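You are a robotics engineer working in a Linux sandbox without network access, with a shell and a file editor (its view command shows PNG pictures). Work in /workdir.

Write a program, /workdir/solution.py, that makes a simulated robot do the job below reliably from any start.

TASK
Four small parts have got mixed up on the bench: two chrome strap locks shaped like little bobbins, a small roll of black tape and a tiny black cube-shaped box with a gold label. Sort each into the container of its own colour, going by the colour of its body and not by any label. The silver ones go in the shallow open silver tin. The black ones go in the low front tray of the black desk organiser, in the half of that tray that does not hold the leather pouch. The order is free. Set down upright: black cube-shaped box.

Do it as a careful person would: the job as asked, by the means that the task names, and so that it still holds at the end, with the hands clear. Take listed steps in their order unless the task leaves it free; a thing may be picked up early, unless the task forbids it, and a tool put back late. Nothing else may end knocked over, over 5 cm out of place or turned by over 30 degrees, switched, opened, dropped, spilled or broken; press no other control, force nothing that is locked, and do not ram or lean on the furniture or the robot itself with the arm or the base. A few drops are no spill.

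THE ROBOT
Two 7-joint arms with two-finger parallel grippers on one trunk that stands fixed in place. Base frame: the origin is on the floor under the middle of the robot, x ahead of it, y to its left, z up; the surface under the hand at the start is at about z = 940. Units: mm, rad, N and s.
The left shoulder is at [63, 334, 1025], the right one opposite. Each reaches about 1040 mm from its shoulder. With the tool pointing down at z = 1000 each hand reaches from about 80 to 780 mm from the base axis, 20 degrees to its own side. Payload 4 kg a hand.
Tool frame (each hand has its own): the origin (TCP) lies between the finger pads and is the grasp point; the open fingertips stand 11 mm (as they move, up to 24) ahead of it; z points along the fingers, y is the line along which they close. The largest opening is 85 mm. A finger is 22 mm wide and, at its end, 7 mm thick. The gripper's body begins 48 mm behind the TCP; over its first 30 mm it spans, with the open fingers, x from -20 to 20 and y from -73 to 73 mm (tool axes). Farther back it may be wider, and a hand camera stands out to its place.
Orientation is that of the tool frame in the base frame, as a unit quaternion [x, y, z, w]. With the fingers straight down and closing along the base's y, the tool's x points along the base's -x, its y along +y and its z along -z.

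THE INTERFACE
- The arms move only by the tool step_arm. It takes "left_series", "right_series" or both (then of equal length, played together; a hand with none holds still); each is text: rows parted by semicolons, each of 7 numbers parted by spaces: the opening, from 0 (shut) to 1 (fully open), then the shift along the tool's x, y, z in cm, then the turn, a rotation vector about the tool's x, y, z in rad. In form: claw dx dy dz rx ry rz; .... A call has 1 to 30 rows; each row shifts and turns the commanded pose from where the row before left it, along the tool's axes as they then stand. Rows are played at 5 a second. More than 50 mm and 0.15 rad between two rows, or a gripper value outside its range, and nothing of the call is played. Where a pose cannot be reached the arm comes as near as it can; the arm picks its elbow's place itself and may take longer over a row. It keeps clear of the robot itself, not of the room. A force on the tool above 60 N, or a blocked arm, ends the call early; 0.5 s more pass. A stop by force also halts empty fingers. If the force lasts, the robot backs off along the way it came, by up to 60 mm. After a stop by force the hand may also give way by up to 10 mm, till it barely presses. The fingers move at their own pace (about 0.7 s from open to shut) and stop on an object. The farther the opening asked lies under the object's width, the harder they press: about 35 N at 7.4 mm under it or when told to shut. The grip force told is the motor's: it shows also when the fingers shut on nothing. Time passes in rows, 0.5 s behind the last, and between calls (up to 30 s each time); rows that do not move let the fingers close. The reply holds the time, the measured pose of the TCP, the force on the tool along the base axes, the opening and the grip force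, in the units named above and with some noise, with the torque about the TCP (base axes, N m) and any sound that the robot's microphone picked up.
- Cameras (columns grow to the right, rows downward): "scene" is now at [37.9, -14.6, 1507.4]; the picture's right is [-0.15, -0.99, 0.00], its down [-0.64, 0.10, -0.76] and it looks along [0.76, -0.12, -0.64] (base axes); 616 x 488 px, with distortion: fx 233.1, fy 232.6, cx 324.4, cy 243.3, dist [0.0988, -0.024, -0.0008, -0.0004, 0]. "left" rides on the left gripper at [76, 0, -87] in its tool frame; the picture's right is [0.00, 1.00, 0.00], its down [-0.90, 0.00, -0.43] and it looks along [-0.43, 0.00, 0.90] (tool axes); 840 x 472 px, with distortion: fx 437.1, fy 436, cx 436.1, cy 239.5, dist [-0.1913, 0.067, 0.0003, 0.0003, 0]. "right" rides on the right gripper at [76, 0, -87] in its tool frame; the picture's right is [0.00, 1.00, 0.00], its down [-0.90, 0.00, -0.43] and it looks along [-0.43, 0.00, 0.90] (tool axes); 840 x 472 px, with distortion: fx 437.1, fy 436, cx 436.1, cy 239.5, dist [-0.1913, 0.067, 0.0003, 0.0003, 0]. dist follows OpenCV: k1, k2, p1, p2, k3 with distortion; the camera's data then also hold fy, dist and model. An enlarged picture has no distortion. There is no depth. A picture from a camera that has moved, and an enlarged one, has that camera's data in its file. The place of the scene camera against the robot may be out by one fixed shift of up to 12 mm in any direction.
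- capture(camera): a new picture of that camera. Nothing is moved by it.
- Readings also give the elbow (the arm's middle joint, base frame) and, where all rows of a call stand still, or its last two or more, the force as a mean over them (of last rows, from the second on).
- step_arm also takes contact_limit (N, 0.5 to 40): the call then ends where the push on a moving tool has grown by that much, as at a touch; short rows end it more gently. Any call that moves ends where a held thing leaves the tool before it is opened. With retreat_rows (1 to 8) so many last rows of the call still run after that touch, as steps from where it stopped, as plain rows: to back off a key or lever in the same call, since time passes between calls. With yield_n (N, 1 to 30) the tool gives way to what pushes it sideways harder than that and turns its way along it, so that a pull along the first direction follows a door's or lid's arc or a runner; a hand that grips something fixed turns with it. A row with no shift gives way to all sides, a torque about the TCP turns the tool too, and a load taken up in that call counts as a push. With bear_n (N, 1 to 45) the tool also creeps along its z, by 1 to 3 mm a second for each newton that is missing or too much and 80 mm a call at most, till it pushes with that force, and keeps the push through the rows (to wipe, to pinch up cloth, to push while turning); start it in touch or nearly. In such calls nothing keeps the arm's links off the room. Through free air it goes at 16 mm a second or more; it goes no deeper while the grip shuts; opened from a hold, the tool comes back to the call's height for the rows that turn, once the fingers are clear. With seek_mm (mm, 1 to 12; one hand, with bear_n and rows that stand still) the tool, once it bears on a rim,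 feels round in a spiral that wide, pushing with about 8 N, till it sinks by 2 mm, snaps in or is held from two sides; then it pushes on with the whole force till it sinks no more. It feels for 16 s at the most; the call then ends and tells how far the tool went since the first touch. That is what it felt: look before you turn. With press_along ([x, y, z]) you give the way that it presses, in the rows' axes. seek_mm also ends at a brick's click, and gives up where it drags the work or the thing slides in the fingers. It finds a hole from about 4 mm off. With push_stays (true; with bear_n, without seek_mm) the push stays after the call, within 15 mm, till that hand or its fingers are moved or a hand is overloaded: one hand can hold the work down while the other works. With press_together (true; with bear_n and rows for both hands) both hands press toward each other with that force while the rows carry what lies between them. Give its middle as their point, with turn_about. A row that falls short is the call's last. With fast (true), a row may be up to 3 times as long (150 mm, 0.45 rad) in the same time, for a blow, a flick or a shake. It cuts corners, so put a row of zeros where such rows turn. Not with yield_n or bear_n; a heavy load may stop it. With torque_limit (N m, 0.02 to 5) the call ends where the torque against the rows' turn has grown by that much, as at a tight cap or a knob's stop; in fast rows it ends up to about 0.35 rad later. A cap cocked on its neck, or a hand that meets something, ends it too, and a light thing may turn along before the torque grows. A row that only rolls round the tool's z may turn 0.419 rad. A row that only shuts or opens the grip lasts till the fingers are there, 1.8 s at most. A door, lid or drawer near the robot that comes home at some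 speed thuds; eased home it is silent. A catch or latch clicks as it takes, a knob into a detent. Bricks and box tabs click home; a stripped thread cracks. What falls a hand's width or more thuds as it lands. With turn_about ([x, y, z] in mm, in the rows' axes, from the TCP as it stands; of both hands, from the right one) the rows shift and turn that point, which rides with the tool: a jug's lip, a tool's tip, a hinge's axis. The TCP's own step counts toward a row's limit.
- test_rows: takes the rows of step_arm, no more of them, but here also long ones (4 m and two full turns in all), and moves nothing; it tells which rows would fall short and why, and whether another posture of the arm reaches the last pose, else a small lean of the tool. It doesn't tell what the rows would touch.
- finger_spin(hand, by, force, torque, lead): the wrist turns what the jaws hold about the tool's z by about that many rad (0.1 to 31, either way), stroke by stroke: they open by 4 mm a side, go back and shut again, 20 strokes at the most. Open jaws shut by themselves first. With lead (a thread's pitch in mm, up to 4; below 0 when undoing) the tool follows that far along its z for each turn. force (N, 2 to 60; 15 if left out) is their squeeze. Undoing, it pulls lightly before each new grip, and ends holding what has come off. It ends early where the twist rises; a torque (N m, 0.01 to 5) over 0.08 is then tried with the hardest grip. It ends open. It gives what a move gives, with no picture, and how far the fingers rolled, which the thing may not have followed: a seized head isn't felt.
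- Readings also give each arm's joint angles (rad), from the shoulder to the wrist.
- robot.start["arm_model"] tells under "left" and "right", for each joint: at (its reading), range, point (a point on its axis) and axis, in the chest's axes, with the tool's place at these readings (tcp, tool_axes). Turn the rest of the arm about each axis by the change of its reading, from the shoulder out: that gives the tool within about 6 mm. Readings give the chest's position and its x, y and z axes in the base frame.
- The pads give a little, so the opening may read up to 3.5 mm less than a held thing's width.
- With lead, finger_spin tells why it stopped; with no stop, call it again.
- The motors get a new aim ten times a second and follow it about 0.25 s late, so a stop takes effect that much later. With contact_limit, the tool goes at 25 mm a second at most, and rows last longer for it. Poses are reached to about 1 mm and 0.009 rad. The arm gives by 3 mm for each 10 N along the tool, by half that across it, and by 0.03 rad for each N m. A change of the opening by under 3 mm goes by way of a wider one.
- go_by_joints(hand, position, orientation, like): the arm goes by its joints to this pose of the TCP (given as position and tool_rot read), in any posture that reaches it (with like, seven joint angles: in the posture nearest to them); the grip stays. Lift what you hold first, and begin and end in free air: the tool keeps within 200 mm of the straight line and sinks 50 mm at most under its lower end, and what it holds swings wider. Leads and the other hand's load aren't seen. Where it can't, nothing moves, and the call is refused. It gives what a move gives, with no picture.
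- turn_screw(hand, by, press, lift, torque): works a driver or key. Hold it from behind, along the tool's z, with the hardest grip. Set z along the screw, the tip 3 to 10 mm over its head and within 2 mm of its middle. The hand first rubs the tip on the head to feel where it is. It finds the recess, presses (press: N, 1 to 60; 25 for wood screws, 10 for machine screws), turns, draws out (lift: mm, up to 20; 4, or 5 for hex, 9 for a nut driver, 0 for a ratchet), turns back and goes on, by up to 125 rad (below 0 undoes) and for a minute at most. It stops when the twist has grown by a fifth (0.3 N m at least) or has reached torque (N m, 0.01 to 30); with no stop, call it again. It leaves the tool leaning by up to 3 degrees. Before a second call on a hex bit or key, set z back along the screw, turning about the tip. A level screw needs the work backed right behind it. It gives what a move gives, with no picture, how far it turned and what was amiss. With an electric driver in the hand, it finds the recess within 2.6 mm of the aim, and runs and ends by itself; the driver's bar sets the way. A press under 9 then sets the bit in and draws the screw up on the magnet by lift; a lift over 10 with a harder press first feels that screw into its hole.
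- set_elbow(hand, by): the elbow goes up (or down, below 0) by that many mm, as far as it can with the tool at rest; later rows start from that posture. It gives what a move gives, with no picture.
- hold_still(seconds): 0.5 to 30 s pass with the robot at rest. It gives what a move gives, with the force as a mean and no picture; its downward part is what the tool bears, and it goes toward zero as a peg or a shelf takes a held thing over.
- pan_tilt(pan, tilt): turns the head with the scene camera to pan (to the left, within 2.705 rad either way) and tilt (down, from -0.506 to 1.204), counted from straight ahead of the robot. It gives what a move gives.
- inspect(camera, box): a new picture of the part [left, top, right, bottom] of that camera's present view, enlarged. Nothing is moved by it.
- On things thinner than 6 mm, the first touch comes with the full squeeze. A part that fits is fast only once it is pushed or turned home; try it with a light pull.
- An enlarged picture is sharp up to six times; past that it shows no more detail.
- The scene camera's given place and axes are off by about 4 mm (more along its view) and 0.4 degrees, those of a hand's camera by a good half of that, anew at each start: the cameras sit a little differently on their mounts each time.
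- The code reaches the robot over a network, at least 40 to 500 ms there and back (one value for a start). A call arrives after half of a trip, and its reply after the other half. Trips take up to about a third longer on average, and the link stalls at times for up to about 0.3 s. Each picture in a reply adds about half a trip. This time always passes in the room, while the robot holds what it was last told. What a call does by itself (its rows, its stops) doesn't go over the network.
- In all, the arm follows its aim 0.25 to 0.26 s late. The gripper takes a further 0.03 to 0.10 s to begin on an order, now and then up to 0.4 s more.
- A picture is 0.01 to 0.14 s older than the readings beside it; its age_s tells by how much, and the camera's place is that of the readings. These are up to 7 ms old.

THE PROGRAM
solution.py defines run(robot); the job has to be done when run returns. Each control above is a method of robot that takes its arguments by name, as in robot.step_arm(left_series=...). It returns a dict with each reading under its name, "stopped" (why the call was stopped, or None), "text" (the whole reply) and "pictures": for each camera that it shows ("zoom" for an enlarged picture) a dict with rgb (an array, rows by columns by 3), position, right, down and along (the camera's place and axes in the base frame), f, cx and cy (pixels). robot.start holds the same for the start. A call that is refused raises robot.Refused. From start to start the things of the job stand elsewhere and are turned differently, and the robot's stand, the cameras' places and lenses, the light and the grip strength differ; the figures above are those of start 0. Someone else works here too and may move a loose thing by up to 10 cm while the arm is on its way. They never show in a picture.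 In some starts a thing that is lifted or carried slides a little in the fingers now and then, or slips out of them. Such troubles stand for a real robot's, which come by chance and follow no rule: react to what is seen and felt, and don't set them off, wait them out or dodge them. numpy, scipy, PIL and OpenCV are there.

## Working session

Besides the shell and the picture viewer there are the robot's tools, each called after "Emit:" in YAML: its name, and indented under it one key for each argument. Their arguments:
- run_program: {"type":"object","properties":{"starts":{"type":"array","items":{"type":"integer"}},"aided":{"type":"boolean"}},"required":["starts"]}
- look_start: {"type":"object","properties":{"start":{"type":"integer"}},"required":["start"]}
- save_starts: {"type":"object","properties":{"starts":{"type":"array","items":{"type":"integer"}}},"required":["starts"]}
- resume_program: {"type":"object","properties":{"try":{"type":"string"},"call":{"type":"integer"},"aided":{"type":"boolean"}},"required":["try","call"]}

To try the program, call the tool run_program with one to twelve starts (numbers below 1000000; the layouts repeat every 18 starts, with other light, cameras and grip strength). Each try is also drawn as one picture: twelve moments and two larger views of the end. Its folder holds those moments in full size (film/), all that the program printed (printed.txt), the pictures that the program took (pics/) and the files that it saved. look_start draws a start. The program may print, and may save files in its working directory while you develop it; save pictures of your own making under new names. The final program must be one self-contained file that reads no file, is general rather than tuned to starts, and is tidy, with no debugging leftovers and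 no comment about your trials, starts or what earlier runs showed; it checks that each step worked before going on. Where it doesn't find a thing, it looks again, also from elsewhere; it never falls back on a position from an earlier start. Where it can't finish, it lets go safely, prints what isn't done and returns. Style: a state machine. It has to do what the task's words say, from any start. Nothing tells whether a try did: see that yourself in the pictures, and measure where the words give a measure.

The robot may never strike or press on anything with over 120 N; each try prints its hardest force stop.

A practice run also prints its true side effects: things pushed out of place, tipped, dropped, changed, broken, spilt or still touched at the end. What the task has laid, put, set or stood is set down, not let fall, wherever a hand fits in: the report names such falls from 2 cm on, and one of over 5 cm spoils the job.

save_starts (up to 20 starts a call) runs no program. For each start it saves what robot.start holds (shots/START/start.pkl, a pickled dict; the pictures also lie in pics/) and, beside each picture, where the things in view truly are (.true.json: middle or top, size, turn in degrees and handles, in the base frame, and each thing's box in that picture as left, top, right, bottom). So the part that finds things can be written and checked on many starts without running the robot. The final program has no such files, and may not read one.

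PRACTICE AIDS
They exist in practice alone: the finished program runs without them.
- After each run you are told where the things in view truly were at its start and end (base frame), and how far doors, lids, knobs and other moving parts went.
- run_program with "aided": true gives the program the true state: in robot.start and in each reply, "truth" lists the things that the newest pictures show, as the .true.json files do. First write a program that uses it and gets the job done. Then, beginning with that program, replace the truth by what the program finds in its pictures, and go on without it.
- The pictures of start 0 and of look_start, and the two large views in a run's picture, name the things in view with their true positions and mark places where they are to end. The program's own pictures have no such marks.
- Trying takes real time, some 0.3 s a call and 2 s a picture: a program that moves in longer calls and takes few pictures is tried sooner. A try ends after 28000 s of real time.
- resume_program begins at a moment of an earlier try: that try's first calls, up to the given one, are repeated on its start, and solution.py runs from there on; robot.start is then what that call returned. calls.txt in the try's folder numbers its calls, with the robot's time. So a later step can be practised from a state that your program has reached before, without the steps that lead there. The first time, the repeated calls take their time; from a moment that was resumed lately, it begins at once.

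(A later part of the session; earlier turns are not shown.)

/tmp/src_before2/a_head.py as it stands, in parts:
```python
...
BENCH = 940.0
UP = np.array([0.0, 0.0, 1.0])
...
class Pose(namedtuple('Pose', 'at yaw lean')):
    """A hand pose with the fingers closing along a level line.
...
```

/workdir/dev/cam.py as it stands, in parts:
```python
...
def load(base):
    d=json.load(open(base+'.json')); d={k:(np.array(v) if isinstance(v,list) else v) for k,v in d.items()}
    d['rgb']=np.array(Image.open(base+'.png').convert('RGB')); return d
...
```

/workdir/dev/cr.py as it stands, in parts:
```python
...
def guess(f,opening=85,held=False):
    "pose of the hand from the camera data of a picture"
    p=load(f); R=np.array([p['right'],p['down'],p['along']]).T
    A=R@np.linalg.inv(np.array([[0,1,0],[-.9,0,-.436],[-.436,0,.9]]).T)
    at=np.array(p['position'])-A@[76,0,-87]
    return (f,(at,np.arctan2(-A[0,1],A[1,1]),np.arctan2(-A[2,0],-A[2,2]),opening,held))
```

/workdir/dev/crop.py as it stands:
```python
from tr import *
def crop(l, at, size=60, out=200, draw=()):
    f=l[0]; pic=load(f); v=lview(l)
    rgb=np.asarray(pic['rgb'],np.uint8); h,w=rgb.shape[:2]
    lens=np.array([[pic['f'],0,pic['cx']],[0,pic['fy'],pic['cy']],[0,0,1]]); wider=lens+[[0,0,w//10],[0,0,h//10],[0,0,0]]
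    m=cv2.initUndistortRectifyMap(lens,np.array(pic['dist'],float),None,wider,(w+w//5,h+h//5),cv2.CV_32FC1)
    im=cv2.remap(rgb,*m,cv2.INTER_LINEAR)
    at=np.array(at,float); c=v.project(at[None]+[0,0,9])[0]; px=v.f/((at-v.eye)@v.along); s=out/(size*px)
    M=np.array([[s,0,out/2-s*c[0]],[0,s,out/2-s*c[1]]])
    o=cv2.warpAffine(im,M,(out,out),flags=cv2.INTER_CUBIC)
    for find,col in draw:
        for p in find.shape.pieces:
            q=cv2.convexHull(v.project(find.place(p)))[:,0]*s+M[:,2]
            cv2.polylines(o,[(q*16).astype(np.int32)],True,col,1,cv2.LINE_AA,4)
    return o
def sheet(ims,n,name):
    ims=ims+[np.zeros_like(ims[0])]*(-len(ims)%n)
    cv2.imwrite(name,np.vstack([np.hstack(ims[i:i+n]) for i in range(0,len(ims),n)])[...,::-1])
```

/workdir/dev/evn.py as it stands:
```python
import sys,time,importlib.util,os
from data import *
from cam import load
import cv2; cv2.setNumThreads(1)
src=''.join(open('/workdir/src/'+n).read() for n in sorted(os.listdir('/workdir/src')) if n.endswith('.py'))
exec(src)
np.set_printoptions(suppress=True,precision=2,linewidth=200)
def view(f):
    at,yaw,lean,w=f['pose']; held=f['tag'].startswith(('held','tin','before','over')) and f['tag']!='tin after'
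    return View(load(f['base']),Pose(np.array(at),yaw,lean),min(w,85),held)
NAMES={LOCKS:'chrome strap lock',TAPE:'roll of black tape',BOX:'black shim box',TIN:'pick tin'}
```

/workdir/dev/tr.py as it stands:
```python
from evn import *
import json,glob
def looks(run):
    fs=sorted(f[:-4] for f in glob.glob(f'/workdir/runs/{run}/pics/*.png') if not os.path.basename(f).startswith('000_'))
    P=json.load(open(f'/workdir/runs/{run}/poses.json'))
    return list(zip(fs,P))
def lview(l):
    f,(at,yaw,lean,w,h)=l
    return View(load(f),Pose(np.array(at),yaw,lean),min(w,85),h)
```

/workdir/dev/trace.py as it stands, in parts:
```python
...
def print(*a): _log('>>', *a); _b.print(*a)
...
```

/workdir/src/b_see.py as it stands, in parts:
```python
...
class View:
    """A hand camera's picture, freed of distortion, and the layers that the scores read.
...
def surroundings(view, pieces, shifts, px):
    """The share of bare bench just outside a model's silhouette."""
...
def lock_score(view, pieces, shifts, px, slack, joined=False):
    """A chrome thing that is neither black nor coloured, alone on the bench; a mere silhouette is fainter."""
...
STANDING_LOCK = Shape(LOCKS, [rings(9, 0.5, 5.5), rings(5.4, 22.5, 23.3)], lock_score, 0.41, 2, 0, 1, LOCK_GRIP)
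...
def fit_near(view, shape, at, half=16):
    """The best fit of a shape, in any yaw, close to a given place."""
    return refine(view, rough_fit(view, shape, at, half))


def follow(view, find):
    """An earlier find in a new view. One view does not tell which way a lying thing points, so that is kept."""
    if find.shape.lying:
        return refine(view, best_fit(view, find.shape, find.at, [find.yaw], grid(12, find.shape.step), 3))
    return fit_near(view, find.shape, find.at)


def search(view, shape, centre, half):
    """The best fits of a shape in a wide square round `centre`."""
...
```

View /tmp/m.png

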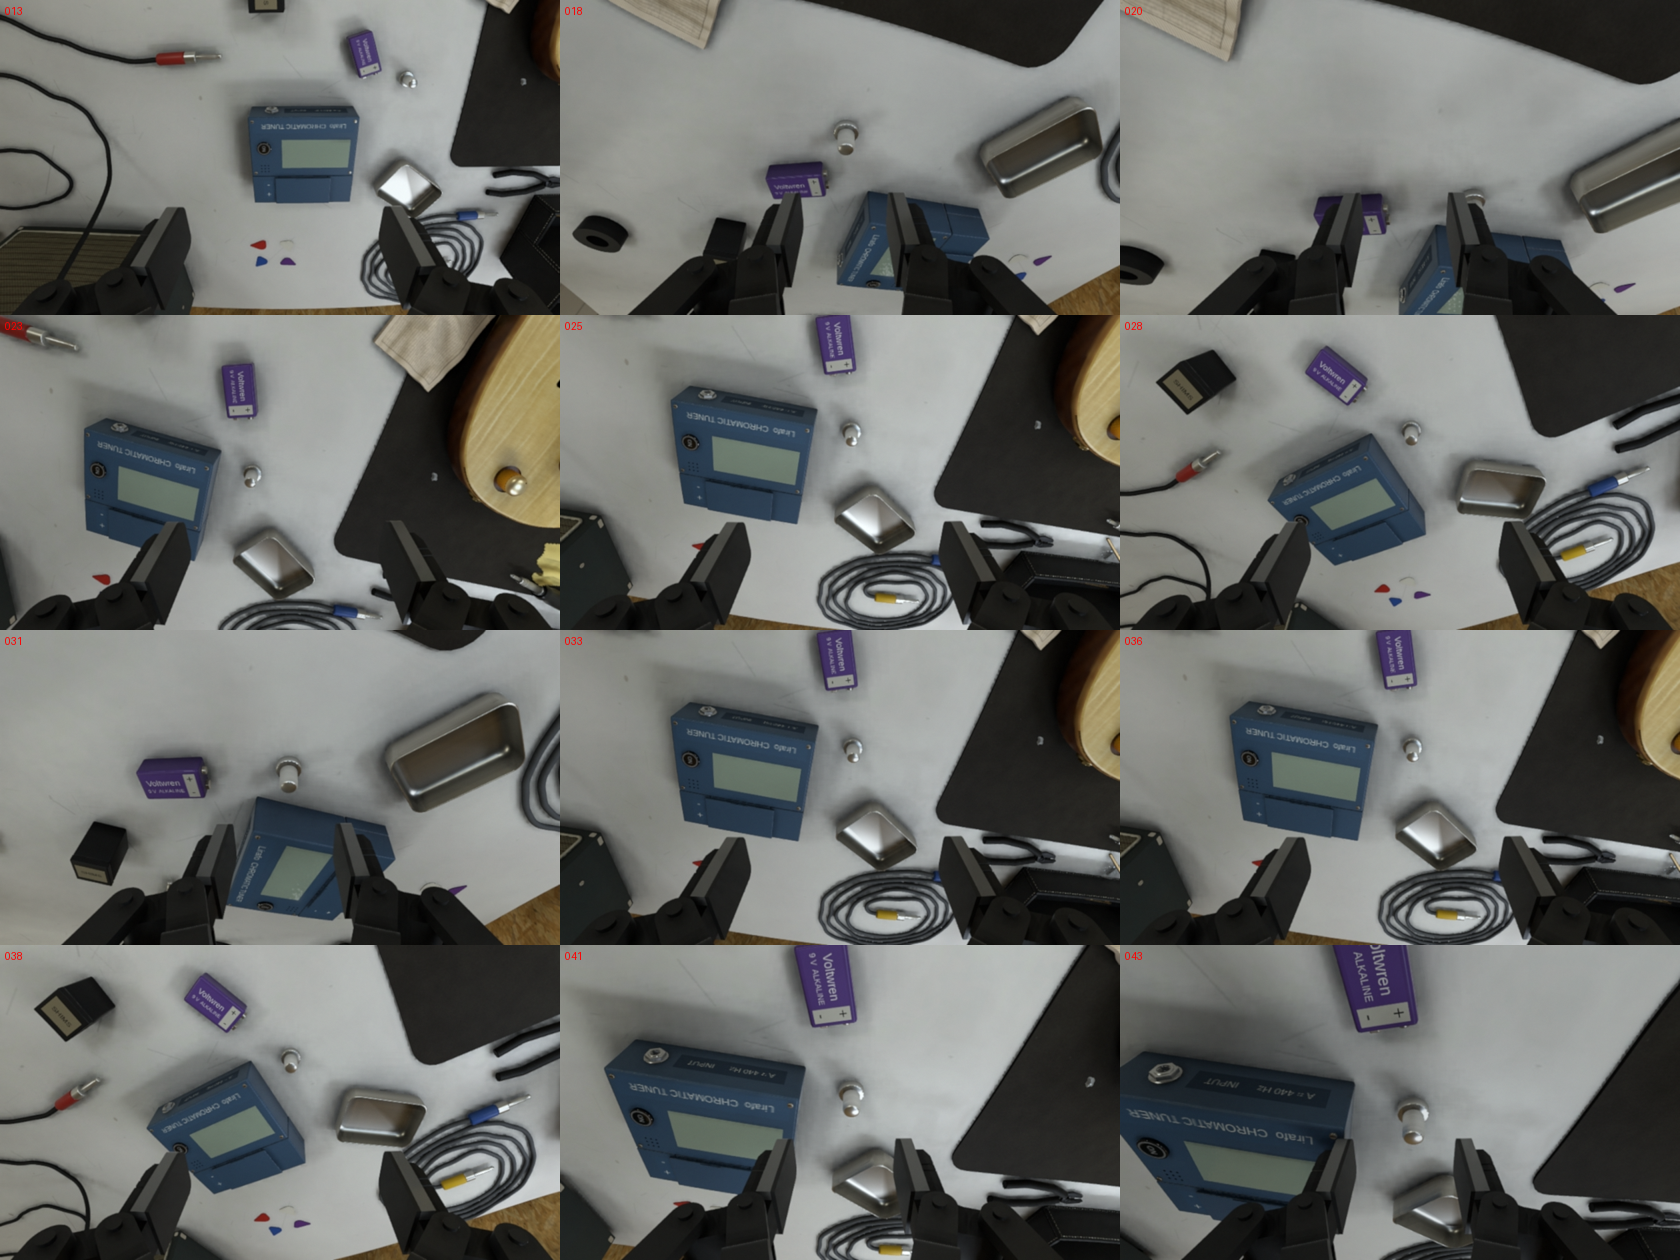

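```bash
cd /workdir; cat src/b_see.py; cat dev/cr.py
```

```text
# ---------------------------------------------------------------- seeing

class View:
    """A hand camera's picture, freed of distortion, and the layers that the scores read.

    clear:  1 where the picture shows the room, 0 outside it and on the hand or its load
    tone:   log brightness, 0 on the bare bench
    warmth: log of red over blue, 0 on the bare bench
    tint:   strength of any colour
    busy:   strength of fine detail
    """

    def __init__(self, picture, hand, opening, loaded):
        axes = np.array([picture['right'], picture['down'], picture['along']], float)
        self.eye, self.along, self.f = np.array(picture['position'], float), axes[2], picture['f']
        lens = np.array([[self.f, 0, picture['cx']], [0, picture['fy'], picture['cy']], [0, 0, 1]])
        rgb = np.asarray(picture['rgb'], np.float32)
        height, width = rgb.shape[:2]
        wider = lens + [[0, 0, width // 10], [0, 0, height // 10], [0, 0, 0]]
        maps = cv2.initUndistortRectifyMap(lens, np.array(picture['dist'], float), None, wider,
                                           (width + width // 5, height + height // 5), cv2.CV_32FC1)
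        self.matrix = wider @ np.c_[axes, -axes @ self.eye]
        self.clear = cv2.remap(np.ones((height, width), np.float32), *maps, cv2.INTER_NEAREST)
        self._hide_hand(hand, opening, loaded)

        rgb = self._blur(cv2.remap(rgb, *maps, cv2.INTER_LINEAR, borderMode=cv2.BORDER_REPLICATE), 0.8)
        logs = np.log(rgb / self._bench_colour(rgb) + 0.04).astype(np.float32)
        self.tone = logs.mean(2)
        self.warmth = logs[..., 0] - logs[..., 2]
        self.tint = np.ptp(self._blur(logs, 1.5), axis=2)
        self.busy = self._blur(abs(self.tone - self._blur(self.tone, 2)), 1.2)
        self._edges = {}

    @staticmethod
    def _blur(layer, sigma):
        return cv2.GaussianBlur(layer, (0, 0), sigma)

    def _hide_hand(self, hand, opening, loaded):
        gap = opening / 2
        pad = block((-12, 12), (gap - 1, gap + 13), (-14, tip_ahead(opening) + 1))
        links = np.vstack([block((-12, 12), (gap, gap + 20), [-2]),
                           block((-17, 17), (gap - 1, gap + 35), [-22]),
                           block((-20, 20), (gap / 2, 64), [-48])])
        solids = [solid * [1, side, 1] for solid in (pad, links) for side in (1, -1)]
        if loaded:
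            solids.append(block((-gap - 4, gap + 4), (-gap - 4, gap + 4), (0, 52)))
        for solid in solids:
            hull = cv2.convexHull(self.project(hand.at + solid @ hand.axes.T))
            cv2.fillConvexPoly(self.clear, hull.astype(np.int32), 0)

    def _bench_colour(self, rgb):
        """The bench is the light, colourless part of the picture."""
        pixels = rgb[self.clear > 0][::17]
        colour = np.ptp(pixels, axis=1) / (pixels.mean(1) + 1)
        grey = pixels[colour <= max(0.27, np.percentile(colour, 20))]
        return np.median(grey[grey.mean(1) >= 0.55 * np.percentile(grey.mean(1), 95)], axis=0) + 1

    def project(self, points):
        seen = points @ self.matrix[:, :3].T + self.matrix[:, 3]
        return (seen[..., :2] / np.maximum(seen[..., 2:], 1)).astype(np.float32)

    @staticmethod
    def read(layer, pixels):
        """A layer's values at a table of pixel places."""
        return cv2.remap(layer, pixels.astype(np.float32), None, cv2.INTER_LINEAR)

    def slant(self, points):
        """Tangent of the angle between the line of sight and the vertical."""
        offset = points - self.eye
        return np.hypot(offset[..., 0], offset[..., 1]) / -offset[..., 2]

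    def loop(self, points):
        """Pixel places and outward normals of a level loop."""
        return self._with_normals(self.project(points), (1, -1))

    def outline(self, points, count):
        """Pixel places and outward normals along the silhouette of a convex solid."""
        return self._with_normals(spaced(cv2.convexHull(self.project(points))[:, 0], count), (-1, 1))

    @staticmethod
    def _with_normals(pixels, handed):
        normals = (np.roll(pixels, 1, 0) - np.roll(pixels, -1, 0))[:, ::-1] * handed
        return pixels, normals / (np.hypot(*normals.T)[:, None] + 1e-6)

    def aligned(self, pixels, normals, blur, faint):
        """1 where a clear edge has these normals, 0 where there is none, -1 where one crosses."""
        blur = max(round(blur), 0.7)
        if blur not in self._edges:
            gx, gy = (cv2.Sobel(self.tone, -1, *order, scale=1 / 8) for order in ((1, 0), (0, 1)))
            self._edges[blur] = self._blur(np.dstack([gx * gx - gy * gy, 2 * gx * gy, gx * gx + gy * gy]), blur)
        straight, diagonal, strength = np.moveaxis(self.read(self._edges[blur], pixels), -1, 0)
        x, y = normals.T
        return (straight * (x * x - y * y) + diagonal * 2 * x * y) / (strength + faint ** 2)

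    def bare(self, pixels):
        """1 where the picture shows bare bench."""
        return (ramp(self.read(self.tone, pixels), -1.1, -0.7) * ramp(self.read(self.tint, pixels), 0.3, 0.15)
                * ramp(self.read(self.busy, pixels), 0.05, 0.02))


# A score tells, from 0 to 1, how well a model fits a view. It takes the model's pieces in the
# base frame, and tries them at many shifts (in pixels) at once. `px` is the size of a
# millimetre in pixels; `slack` is how many millimetres an edge may be off.

def saturate(value, half):
    value = np.maximum(value, 0)
    return value / (value + half)


def mean_seen(values, seen, least):
    """Mean over the points in view; it falls off when less than the share `least` is in view."""
    return (values * seen).sum(1) / np.maximum(seen.sum(1), least * seen.shape[1])


def all_round(values, seen, least, sectors=8):
    """Like mean_seen, but low unless all stretches of the outline agree."""
    values, seen = (a.reshape(len(a), sectors, -1).mean(2) for a in (values * seen, seen))
    missing = np.sqrt(mean_seen((1 - values / (seen + 1e-3)) ** 2, seen, 0.01))
    return np.maximum(1 - missing, 0) * ramp(seen.mean(1), least - 0.25, least)


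def surroundings(view, pieces, shifts, px):
    """The share of bare bench just outside a model's silhouette."""
    pixels, normals = view.outline(np.vstack(pieces), 24)
    near, far = (pixels + normals * (gap * px + 3) + shifts for gap in (2, 6))
    even = ramp(abs(view.read(view.tone, near) - view.read(view.tone, far)), 0.45, 0.2)
    grey = ramp(view.read(view.tint, near), 0.3, 0.15)
    return mean_seen(view.bare(far) * even * grey, view.read(view.clear, near) * view.read(view.clear, far), 0.4)


def edge_score(view, pieces, shifts, px, slack):
    """Edges along level loops, whatever lies behind them."""
    pixels, normals = map(np.vstack, zip(*map(view.loop, pieces)))
    pixels = pixels + shifts
    return all_round(view.aligned(pixels, normals, slack * px / 3, 0.02), view.read(view.clear, pixels), 0.8)


def face_score(view, pieces, shifts, px, slack):
    """A rim round a plain black face, even where it lies on something as dark."""
    rim, face = pieces
    pixels = view.project(face) + shifts
    plain = (ramp(view.read(view.tone, pixels), -0.6, -1) * ramp(view.read(view.tint, pixels), 0.6, 0.35)
             * ramp(view.read(view.busy, pixels), 0.08, 0.04))
    return edge_score(view, [rim], shifts, px, slack) * mean_seen(plain, view.read(view.clear, pixels), 0.8)


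def dark_score(view, pieces, shifts, px, slack, count=48):
    """A black silhouette before something lighter."""
    pixels, normals = view.outline(pieces[0], count)
    inner, outer = (pixels + normals * gap * px + shifts for gap in (-slack, slack))
    tone = view.read(view.tone, inner)
    black = ramp(tone, -0.45, -0.95) * ramp(view.read(view.tint, inner), 0.6, 0.35)
    contrast = saturate(view.read(view.tone, outer) - tone, 0.3)
    return mean_seen(black * contrast, view.read(view.clear, inner) * view.read(view.clear, outer), 0.75)


def box_score(view, pieces, shifts, px, slack):
    """A black box that shows gold where the lid faces the camera, and none on its base."""
    _, lid, base = pieces
    axis, sight = lid.mean(0) - base.mean(0), view.eye - lid.mean(0)
    facing = axis @ sight / np.linalg.norm(axis) / np.linalg.norm(sight)
    pixels = view.project(lid if facing > 0 else base) + shifts
    gold = ramp(view.read(view.warmth, pixels), 0.08, 0.16) * ramp(view.read(view.tone, pixels), -1.5, -1.1)
    wrong = mean_seen(abs(gold - (facing > 0)), view.read(view.clear, pixels), 0.5)
    return dark_score(view, pieces, shifts, px, slack) * (1 - 0.5 * wrong * ramp(abs(facing), 0.1, 0.3))


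def label_score(view, pieces, shifts, px, slack):
    """The gold label on the box's black lid."""
    pixels, normals = view.loop(pieces[0])
    inner, outer = (pixels + normals * gap * px + shifts for gap in (-slack, slack))
    contrast = saturate(view.read(view.tone, inner) - view.read(view.tone, outer), 0.3)
    return all_round(contrast * ramp(view.read(view.warmth, inner), 0, 0.12), view.read(view.clear, inner), 0.9)


def chrome_score(view, pieces, shifts, px, slack, joined=False):
    """Glinting edges all round each of two pieces; if they are joined, round their common silhouette."""
    outlines = [view.outline(piece, 24 if joined else 16) for piece in pieces]
    score = 1
    for (pixels, normals), (other, outward) in zip(outlines, outlines[::-1]):
        shown = ((pixels[:, None] - other) * outward).sum(2).max(1) > 0 if joined else 1
        pixels = pixels + shifts
        edges = view.aligned(pixels, normals, slack * px / 3, 0.02)
        glints = saturate(view.read(view.busy, pixels - normals * px) - 0.008, 0.015)
        seen = view.read(view.clear, pixels) * shown
        score = score * all_round(0.7 * edges + 0.3 * glints, seen, 0.9 * np.mean(shown), 4)
    return np.sqrt(score)


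def lock_score(view, pieces, shifts, px, slack, joined=False):
    """A chrome thing that is neither black nor coloured, alone on the bench; a mere silhouette is fainter."""
    inset, gain = (3, 1.1) if joined else (1, 1)
    inner = np.vstack([p - n * px * inset for p, n in (view.outline(piece, 16) for piece in pieces)]) + shifts
    tone, tint = np.sort(view.read(view.tone, inner)), np.sort(view.read(view.tint, inner))
    darkest, middle = tone[:, 3], tone[:, 16]
    silver = ramp(middle - darkest, 1.1, 0.7) * ramp(middle, -1.2, -0.8) * ramp(tint[:, -5], 0.7, 0.45)
    alone = ramp(surroundings(view, pieces, shifts, px), 0.2, 0.8)
    return gain * chrome_score(view, pieces, shifts, px, slack, joined) * silver * alone


def tin_score(view, pieces, shifts, px, slack):
    """A sharp grey rim round a smooth floor; the far wall is darker than the bench behind it."""
    pixels, normals = view.loop(pieces[0])
    far_side = ((pixels - view.project(pieces[1])) * normals).sum(1) > 0
    floor = (pixels + pixels.mean(0)) / 2 + shifts
    inner, outer = (pixels + normals * gap * px + shifts for gap in (-slack, slack))
    tone = view.read(view.tone, inner)
    step = view.read(view.tone, outer) - tone
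    rim = (np.maximum(view.aligned(pixels + shifts, normals, slack * px / 3, 0.04), 0)
           * np.where(far_side, 0.6 + 0.4 * step / (abs(step) + 0.1), 0.8)
           * ramp(tone, -2.1, -1.7) * ramp(view.read(view.tint, inner), 0.6, 0.4))
    rim = all_round(rim, view.read(view.clear, inner) * view.read(view.clear, outer), 0.55)
    tone = view.read(view.tone, floor)
    smooth = mean_seen(ramp(abs(tone - np.roll(tone, 1, 1)), 0.2, 0.08), view.read(view.clear, floor), 0.1)
    return rim * ramp(smooth, 0.3, 0.7) * (0.7 + 0.3 * surroundings(view, pieces, shifts, px))


class Grip(namedtuple('Grip', 'widths opening play tip ahead leans every')):
    """How a part is taken.

    widths:      the least, the usual and the most that the fingers read on it
    opening:     of the fingers before the grasp
    play:        how much they open to let go
    tip, ahead:  the fingertips' height above its foot, and their place ahead of its middle
    leans:       the leans of the hand that suit it, in degrees
    every:       the angle between two yaws at which the fingers fit it
    """


class Shape(namedtuple('Shape', 'kind pieces score least step span turns grip lying', defaults=(None, False))):
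    """A thing in one stance: its model, the score and the least of it that counts, the search
    step, and the span of yaws that is tried in so many turns."""

    @property
    def height(self):
        return max(piece[:, 2].max() for piece in self.pieces)

    @property
    def radius(self):
        return max(np.hypot(*piece.T[:2]).max() for piece in self.pieces)


LOCKS, TAPE, BOX, TIN, TRAY = 'strap lock', 'roll of tape', 'box', 'tin', 'organiser'

LOCK_GRIP = Grip((9, 12, 26), 40, 9, 8, 0, (0, 8, 16, 24, 32, 40), rad(15))
TAPE_GRIP = Grip((45, 49, 53), 76, 9, 1.5, 5, (14, 17, 20), rad(15))
BOX_GRIP = Grip((28, 32, 36), 58, 9, 7, 5, (14, 18, 22, 26, 30), rad(90))

BOX_MODEL = [block((-15.6, 15.6), (-15.6, 15.6), (0, 43.5))] + [
    block((-6, 0, 6), (-6, 0, 6), [z]) for z in (43.5, 0)]
# A lying lock's origin is near its flange, where the fingers touch it.
LYING_LOCK_MODEL = [piece + [4, 0, 0] for piece in toppled(
    [rings(9, 0, 5.5), np.vstack([rings(5.7, 5.5, 21.5), rings(4.3, 23)])], rad(99))]

STANDING_LOCK = Shape(LOCKS, [rings(9, 0.5, 5.5), rings(5.4, 22.5, 23.3)], lock_score, 0.41, 2, 0, 1, LOCK_GRIP)
LYING_LOCK = Shape(LOCKS, LYING_LOCK_MODEL, partial(lock_score, joined=True), 0.47, 2, 2 * np.pi, 16,
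                   LOCK_GRIP._replace(widths=(9, 18, 27), opening=46, play=6, tip=2, every=rad(90)), True)
FLAT_TAPE = Shape(TAPE, [rings(25, 0, 18)], dark_score, 0.6, 4, 0, 1, TAPE_GRIP)
TAPE_FACE = Shape(TAPE, [rings(25, 18), rings(18, 18)], face_score, 0.55, 3, 0, 1, TAPE_GRIP)
TAPE_RIMS = Shape(TAPE, [rings(25, 18), rings(11, 18)], edge_score, 0.52, 3, 0, 1, TAPE_GRIP)
STANDING_BOX = Shape(BOX, BOX_MODEL, box_score, 0.55, 4, np.pi / 2, 4, BOX_GRIP)
BOX_LABEL = Shape(BOX, [oblong(13, 9, 1, 44, 24)], label_score, 0.58, 3, np.pi, 8, BOX_GRIP)
HALF_HIDDEN_LABEL = BOX_LABEL._replace(pieces=[oblong(10, 9, 1, 44, 24)])
LYING_BOX = Shape(BOX, toppled(BOX_MODEL, rad(90)), box_score, 0.55, 4, 2 * np.pi, 16,
                  BOX_GRIP._replace(ahead=0, leans=(0, 10, 20), every=np.pi), True)
OPEN_TIN = Shape(TIN, [oblong(41.5, 29, 10, z, 48) for z in (19, 0)], tin_score, 0.5, 4, np.pi, 14)
FRONT_TRAY = Shape(TRAY, [block((0, 64), (-156, 156), (0, 49))], partial(dark_score, count=120), 0.41, 4,
                   rad(24), 6)

ON_BENCH = {LOCKS: [STANDING_LOCK, LYING_LOCK], TAPE: [FLAT_TAPE, TAPE_FACE],
            BOX: [STANDING_BOX, BOX_LABEL, LYING_BOX]}
IN_CONTAINER = {LOCKS: [STANDING_LOCK._replace(score=chrome_score, least=0.46),
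                        LYING_LOCK._replace(score=partial(chrome_score, joined=True), least=0.59)],
                TAPE: [TAPE_RIMS, TAPE_FACE], BOX: [BOX_LABEL, HALF_HIDDEN_LABEL]}


class Find(namedtuple('Find', 'score shape at yaw')):
    """A shape at a place; `at` is its foot."""

    def place(self, local):
        return self.at + np.asarray(local, float) @ turned(self.yaw).T

    def local(self, point):
        return (point - self.at) @ turned(self.yaw)

    @property
    def good(self):
        return self.score >= self.shape.least


def best_fit(view, shape, at, yaws, offsets, slack):
    middle = at + UP * np.vstack(shape.pieces)[:, 2].mean()
    shifts = (view.project(middle + offsets) - view.project(middle))[:, None]
    px = view.f / max((middle - view.eye) @ view.along, 50)
    scores = np.array([shape.score(view, [at + piece @ turned(yaw).T for piece in shape.pieces], shifts, px, slack)
                       for yaw in yaws])
    turn, offset = np.unravel_index(scores.argmax(), scores.shape)
    return Find(float(scores[turn, offset]), shape, at + offsets[offset], yaws[turn])


def refine(view, find):
    """The best fit within a few millimetres and degrees of an earlier find."""
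    shape = find.shape
    fan = np.linspace(-0.65, 0.65, 5) * shape.span / shape.turns if shape.span else np.zeros(1)
    for scale, slack in ((1, 2.5), (0.5, 1.8), (0.2, 1.6)):
        step = shape.step * scale / 2
        find = best_fit(view, shape, find.at, find.yaw + fan * scale, grid(3 * step, step), slack)
    return find


def distinct(finds, gap=18):
    """The finds, best first, without those that repeat a better one."""
    kept = []
    for find in sorted(finds, key=lambda find: -find.score):
        if all(apart(find.at, other.at) > gap for other in kept):
            kept.append(find)
    return kept


def rough_fit(view, shape, at, half):
    yaws = (np.arange(shape.turns) - shape.turns // 2) * shape.span / shape.turns
    return best_fit(view, shape, at, yaws, grid(half, shape.step), 3)


def fit_near(view, shape, at, half=16):
    """The best fit of a shape, in any yaw, close to a given place."""
    return refine(view, rough_fit(view, shape, at, half))


def follow(view, find):
    """An earlier find in a new view. One view does not tell which way a lying thing points, so that is kept."""
    if find.shape.lying:
        return refine(view, best_fit(view, find.shape, find.at, [find.yaw], grid(12, find.shape.step), 3))
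    return fit_near(view, find.shape, find.at)


def search(view, shape, centre, half):
    """The best fits of a shape in a wide square round `centre`."""
    cells = centre + grid(half - 20, 40)
    detail = cv2.dilate(view.busy * view.clear, np.ones((31, 31), np.uint8))
    detail = view.read(detail, view.project(cells[:, None] + grid(14, 14) + UP * 15)).max(1)
    rough = [rough_fit(view, shape, cell, 20) for cell in cells[(detail > 0.025) & (view.slant(cells) < 1.9)]]
    return distinct(refine(view, find) for find in sorted(rough, key=lambda find: -find.score)[:6])


def confirmed(views, find, count):
    """A find scored by its few best views, so that a likeness from one side does not count."""
    body = find.place(np.vstack(find.shape.pieces))
    fits = [refine(view, find) for view in views
            if view.read(view.clear, view.project(body)[None]).mean() > 0.9 and view.slant(find.at) < 1.5]
    fits = sorted(fits, key=lambda fit: -fit.score)[:count]
    if not fits:
        return find._replace(score=0.8 * find.score)
    return fits[0]._replace(score=np.mean([max(fit.score, 0.55 * fits[0].score) for fit in fits]))


class BenchMap:
    """Where the bench has been seen bare, in square cells."""

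    CELL = 4
    XS, YS = np.arange(100, 960, CELL), np.arange(-640, 340, CELL)

    def __init__(self):
        self.points = block(self.XS, self.YS, [BENCH]).reshape(len(self.XS), len(self.YS), 3)
        self.bare = np.zeros(self.points.shape[:2], bool)

    def add(self, view):
        pixels = view.project(self.points)
        self.bare |= (view.bare(pixels) * view.read(view.clear, pixels) > 0.6) & (view.slant(self.points) < 1.3)

    @property
    def front(self):
        """The x of the bench's front edge."""
        return np.percentile(self.XS[self.bare.argmax(0)[self.bare.any(0)]], 25)

    def cells(self, points):
        cells = ((points[..., :2] - self.points[0, 0, :2]) / self.CELL).round()
        return np.clip(cells, 0, np.array(self.bare.shape) - 1).astype(np.int32)


class Room:
    """The space among the other things, once the part `taken` is gone.

    What has not been seen bare, and is none of the known `things`, is taken to be the higher the wider it is.
    """

    def __init__(self, bench, things, taken):
        gone = np.linalg.norm(bench.points[..., :2] - taken.at[:2], axis=2) < taken.shape.radius + 12
        bare = (bench.bare | gone | (bench.points[..., 0] < bench.front + 10)).astype(np.uint8)
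        depths = cv2.distanceTransform(1 - bare, cv2.DIST_L2, 5) * bench.CELL
        self.tops = BENCH + np.minimum(1.3 * depths - 15, 120)
        for thing in things:
            outline = cv2.convexHull(bench.cells(thing.place(np.vstack(thing.shape.pieces)))[:, ::-1].copy())
            cv2.fillConvexPoly(bare, outline, 0)
            cv2.fillConvexPoly(self.tops, outline, BENCH + thing.shape.height + 3)
        self.gaps = cv2.distanceTransform(bare, cv2.DIST_L2, 5) * bench.CELL
        self.cells = bench.cells

    def gap(self, points):
        """How far points are from the nearest thing, as seen from above."""
        return self.gaps[tuple(self.cells(points).T)]

    def admits(self, points):
        return (points[:, 2] > self.tops[tuple(self.cells(points).T)]).all()


from crop import *
def guess(f,opening=85,held=False):
    "pose of the hand from the camera data of a picture"
    p=load(f); R=np.array([p['right'],p['down'],p['along']]).T
    A=R@np.linalg.inv(np.array([[0,1,0],[-.9,0,-.436],[-.436,0,.9]]).T)
    at=np.array(p['position'])-A@[76,0,-87]
    return (f,(at,np.arctan2(-A[0,1],A[1,1]),np.arctan2(-A[2,0],-A[2,2]),opening,held))
```

```bash
cd /workdir/dev; cat crop.py; python3 - <<'E'
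from cr import *
R='/workdir/runs/028_start136/pics/'
def V(n,op):
    f,(at,y,l,o,h)=guess(R+n+'_right.png',op)
    return View(load(f),Pose(at,y,l),o,h),Pose(at,y,l)
v25,_=V('025',85); 
fs=search(v25,STANDING_LOCK,np.array([580,-20,BENCH]),100)
print([(round(f.score,2),f.at.round(1)) for f in fs])
f=fs[0]
for n,op in (('023',85),('025',85),('028',85),('031',40),('033',85),('038',85),('041',40),('043',40),('052',85),('059',40),('062',40),('078',40),('080',40)):
    v,p=V(n,op); g=follow(v,f)
    pieces=[g.at+q for q in STANDING_LOCK.pieces]; px=v.f/((g.at+UP*12-v.eye)@v.along)
    pcs=[f.at+q for q in STANDING_LOCK.pieces]
    sh=np.zeros((1,1,2))
    c=fit_near(v,STANDING_LOCK._replace(score=chrome_score),f.at,6)
    pcs=[c.at+q for q in STANDING_LOCK.pieces]
    print(n,p.at.round(),np.degrees([p.yaw,p.lean]).round(),round(g.score,2),g.at.round(1),'chrome',round(c.score,2),c.at.round(1),'sur',surroundings(v,pcs,sh,px).round(2),'lock',lock_score(v,pcs,sh,px,1.6).round(2))
E
```

```text
from tr import *
def crop(l, at, size=60, out=200, draw=()):
    f=l[0]; pic=load(f); v=lview(l)
    rgb=np.asarray(pic['rgb'],np.uint8); h,w=rgb.shape[:2]
    lens=np.array([[pic['f'],0,pic['cx']],[0,pic['fy'],pic['cy']],[0,0,1]]); wider=lens+[[0,0,w//10],[0,0,h//10],[0,0,0]]
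    m=cv2.initUndistortRectifyMap(lens,np.array(pic['dist'],float),None,wider,(w+w//5,h+h//5),cv2.CV_32FC1)
    im=cv2.remap(rgb,*m,cv2.INTER_LINEAR)
    at=np.array(at,float); c=v.project(at[None]+[0,0,9])[0]; px=v.f/((at-v.eye)@v.along); s=out/(size*px)
    M=np.array([[s,0,out/2-s*c[0]],[0,s,out/2-s*c[1]]])
    o=cv2.warpAffine(im,M,(out,out),flags=cv2.INTER_CUBIC)
    for find,col in draw:
        for p in find.shape.pieces:
            q=cv2.convexHull(v.project(find.place(p)))[:,0]*s+M[:,2]
            cv2.polylines(o,[(q*16).astype(np.int32)],True,col,1,cv2.LINE_AA,4)
    return o
def sheet(ims,n,name):
    ims=ims+[np.zeros_like(ims[0])]*(-len(ims)%n)
    cv2.imwrite(name,np.vstack([np.hstack(ims[i:i+n]) for i in range(0,len(ims),n)])[...,::-1])Traceback (most recent call last):
  File "<stdin>", line 6, in <module>
  File "<stdin>", line 4, in V
  File "/workdir/dev/cr.py", line 4, in guess
    p=load(f); R=np.array([p['right'],p['down'],p['along']]).T
  File "/workdir/dev/cam.py", line 4, in load
    d=json.load(open(base+'.json')); d={k:(np.array(v) if isinstance(v,list) else v) for k,v in d.items()}
                ~~~~^^^^^^^^^^^^^^
FileNotFoundError: [Errno 2] No such file or directory: '/workdir/runs/028_start136/pics/025_right.png.json'
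```

```bash
cd /workdir/dev; cat > /tmp/q136.py <<'E'
import sys; sys.path.insert(0,'/workdir/dev')
from cr import *
R='/workdir/runs/028_start136/pics/'
def V(n,op):
    f,(at,y,l,o,h)=guess(R+n+'_right',op)
    return View(load(f),Pose(at,y,l),o,h),Pose(at,y,l)
v25,_=V('025',85); 
fs=search(v25,STANDING_LOCK,np.array([580,-20,BENCH]),100)
print([(round(f.score,2),f.at.round(1)) for f in fs])
f=fs[0]
for n,op in (('023',85),('025',85),('028',85),('031',40),('033',85),('038',85),('041',40),('043',40),('052',85),('059',40),('062',40),('078',40),('080',40)):
    v,p=V(n,op); g=follow(v,f)
    pieces=[g.at+q for q in STANDING_LOCK.pieces]; px=v.f/((g.at+UP*12-v.eye)@v.along)
    sh=np.zeros((1,1,2))
    c=fit_near(v,STANDING_LOCK._replace(score=chrome_score),f.at,6)
    pcs=[c.at+q for q in STANDING_LOCK.pieces]
    print(n,p.at.round(),np.degrees([p.yaw,p.lean]).round(),round(g.score,2),g.at.round(1),'chrome',round(c.score,2),c.at.round(1),'sur',surroundings(v,pcs,sh,px).round(2),'lock',lock_score(v,pcs,sh,px,1.6).round(2))
E
python3 /tmp/q136.py; cat tr.py | head -30
```

```text
[(0.55, array([607. , -44.3, 940. ])), (0.19, array([672.5,   4.2, 940. ])), (0.16, array([550.5, -74. , 940. ]))]
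023 [ 554.  -21. 1108.] [18. -0.] 0.52 [607.2 -43.8 940. ] chrome 0.52 [607.2 -43.8 940. ] sur [1.] lock [0.52]
025 [ 575.  -52. 1110.] [13. 10.] 0.55 [607.  -44.3 940. ] chrome 0.55 [607.  -44.3 940. ] sur [1.] lock [0.55]
028 [ 577.  -32. 1109.] [-27.  10.] 0.55 [604.3 -44.8 940. ] chrome 0.55 [604.3 -44.8 940. ] sur [1.] lock [0.55]
031 [ 596.  -20. 1038.] [-71.  16.] 0.64 [602.7 -44.3 940. ] chrome 0.64 [602.7 -44.3 940. ] sur [0.88] lock [0.64]
033 [ 576.  -53. 1108.] [13. 10.] 0.56 [607.8 -43.8 940. ] chrome 0.56 [607.8 -43.8 940. ] sur [1.] lock [0.56]
038 [ 579.  -32. 1109.] [-27.  10.] 0.53 [605.7 -45.5 940. ] chrome 0.53 [605.7 -45.5 940. ] sur [1.] lock [0.53]
041 [ 576.  -51. 1038.] [13. 15.] 0.63 [607.2 -43.5 940. ] chrome 0.63 [607.2 -43.5 940. ] sur [0.99] lock [0.63]
043 [594. -48. 998.] [11. 15.] 0.58 [605.8 -44.  940. ] chrome 0.58 [605.8 -44.  940. ] sur [1.] lock [0.58]
052 [ 579.  -51. 1107.] [13.  9.] 0.55 [607.7 -44.2 940. ] chrome 0.55 [607.7 -44.2 940. ] sur [1.] lock [0.55]
059 [ 580.  -57. 1036.] [19. 15.] 0.59 [606.3 -43.8 940. ] chrome 0.59 [606.3 -43.8 940. ] sur [1.] lock [0.59]
062 [594. -47. 998.] [19. 16.] 0.55 [606.2 -43.6 940. ] chrome 0.55 [606.2 -43.6 940. ] sur [0.99] lock [0.55]
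078 [ 596.  -19. 1037.] [-71.  16.] 0.59 [602.3 -43.8 940. ] chrome 0.59 [602.3 -43.8 940. ] sur [0.83] lock [0.59]
080 [599. -31. 994.] [-71.  16.] 0.48 [601.8 -42.3 940. ] chrome 0.49 [601.8 -42.6 940. ] sur [0.77] lock [0.47]
from evn import *
import json,glob
def looks(run):
    fs=sorted(f[:-4] for f in glob.glob(f'/workdir/runs/{run}/pics/*.png') if not os.path.basename(f).startswith('000_'))
    P=json.load(open(f'/workdir/runs/{run}/poses.json'))
    return list(zip(fs,P))
def lview(l):
    f,(at,yaw,lean,w,h)=l
    return View(load(f),Pose(np.array(at),yaw,lean),min(w,85),h)
```

```bash
cd /workdir; cat > dev/sheet.py <<'E'
import sys,glob,os
from PIL import Image, ImageDraw
run,first,count=sys.argv[1],int(sys.argv[2]),int(sys.argv[3])
fs=[f for f in sorted(glob.glob(f'/workdir/runs/{run}/pics/*.png')) if not os.path.basename(f).startswith('000')][first:first+count]
W,H=520,292
im=Image.new('RGB',(W*3,H*((len(fs)+2)//3)))
for i,f in enumerate(fs):
    p=Image.open(f).resize((W,H)); ImageDraw.Draw(p).text((5,5),os.path.basename(f),fill='red'); im.paste(p,(i%3*W,i//3*H))
im.save(sys.argv[4] if len(sys.argv)>4 else '/tmp/m.png')
E
python3 dev/sheet.py 028_start139 6 18 /tmp/m1.png; python3 dev/sheet.py 028_start142 6 15 /tmp/m2.png
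```

```text
(no output)
```

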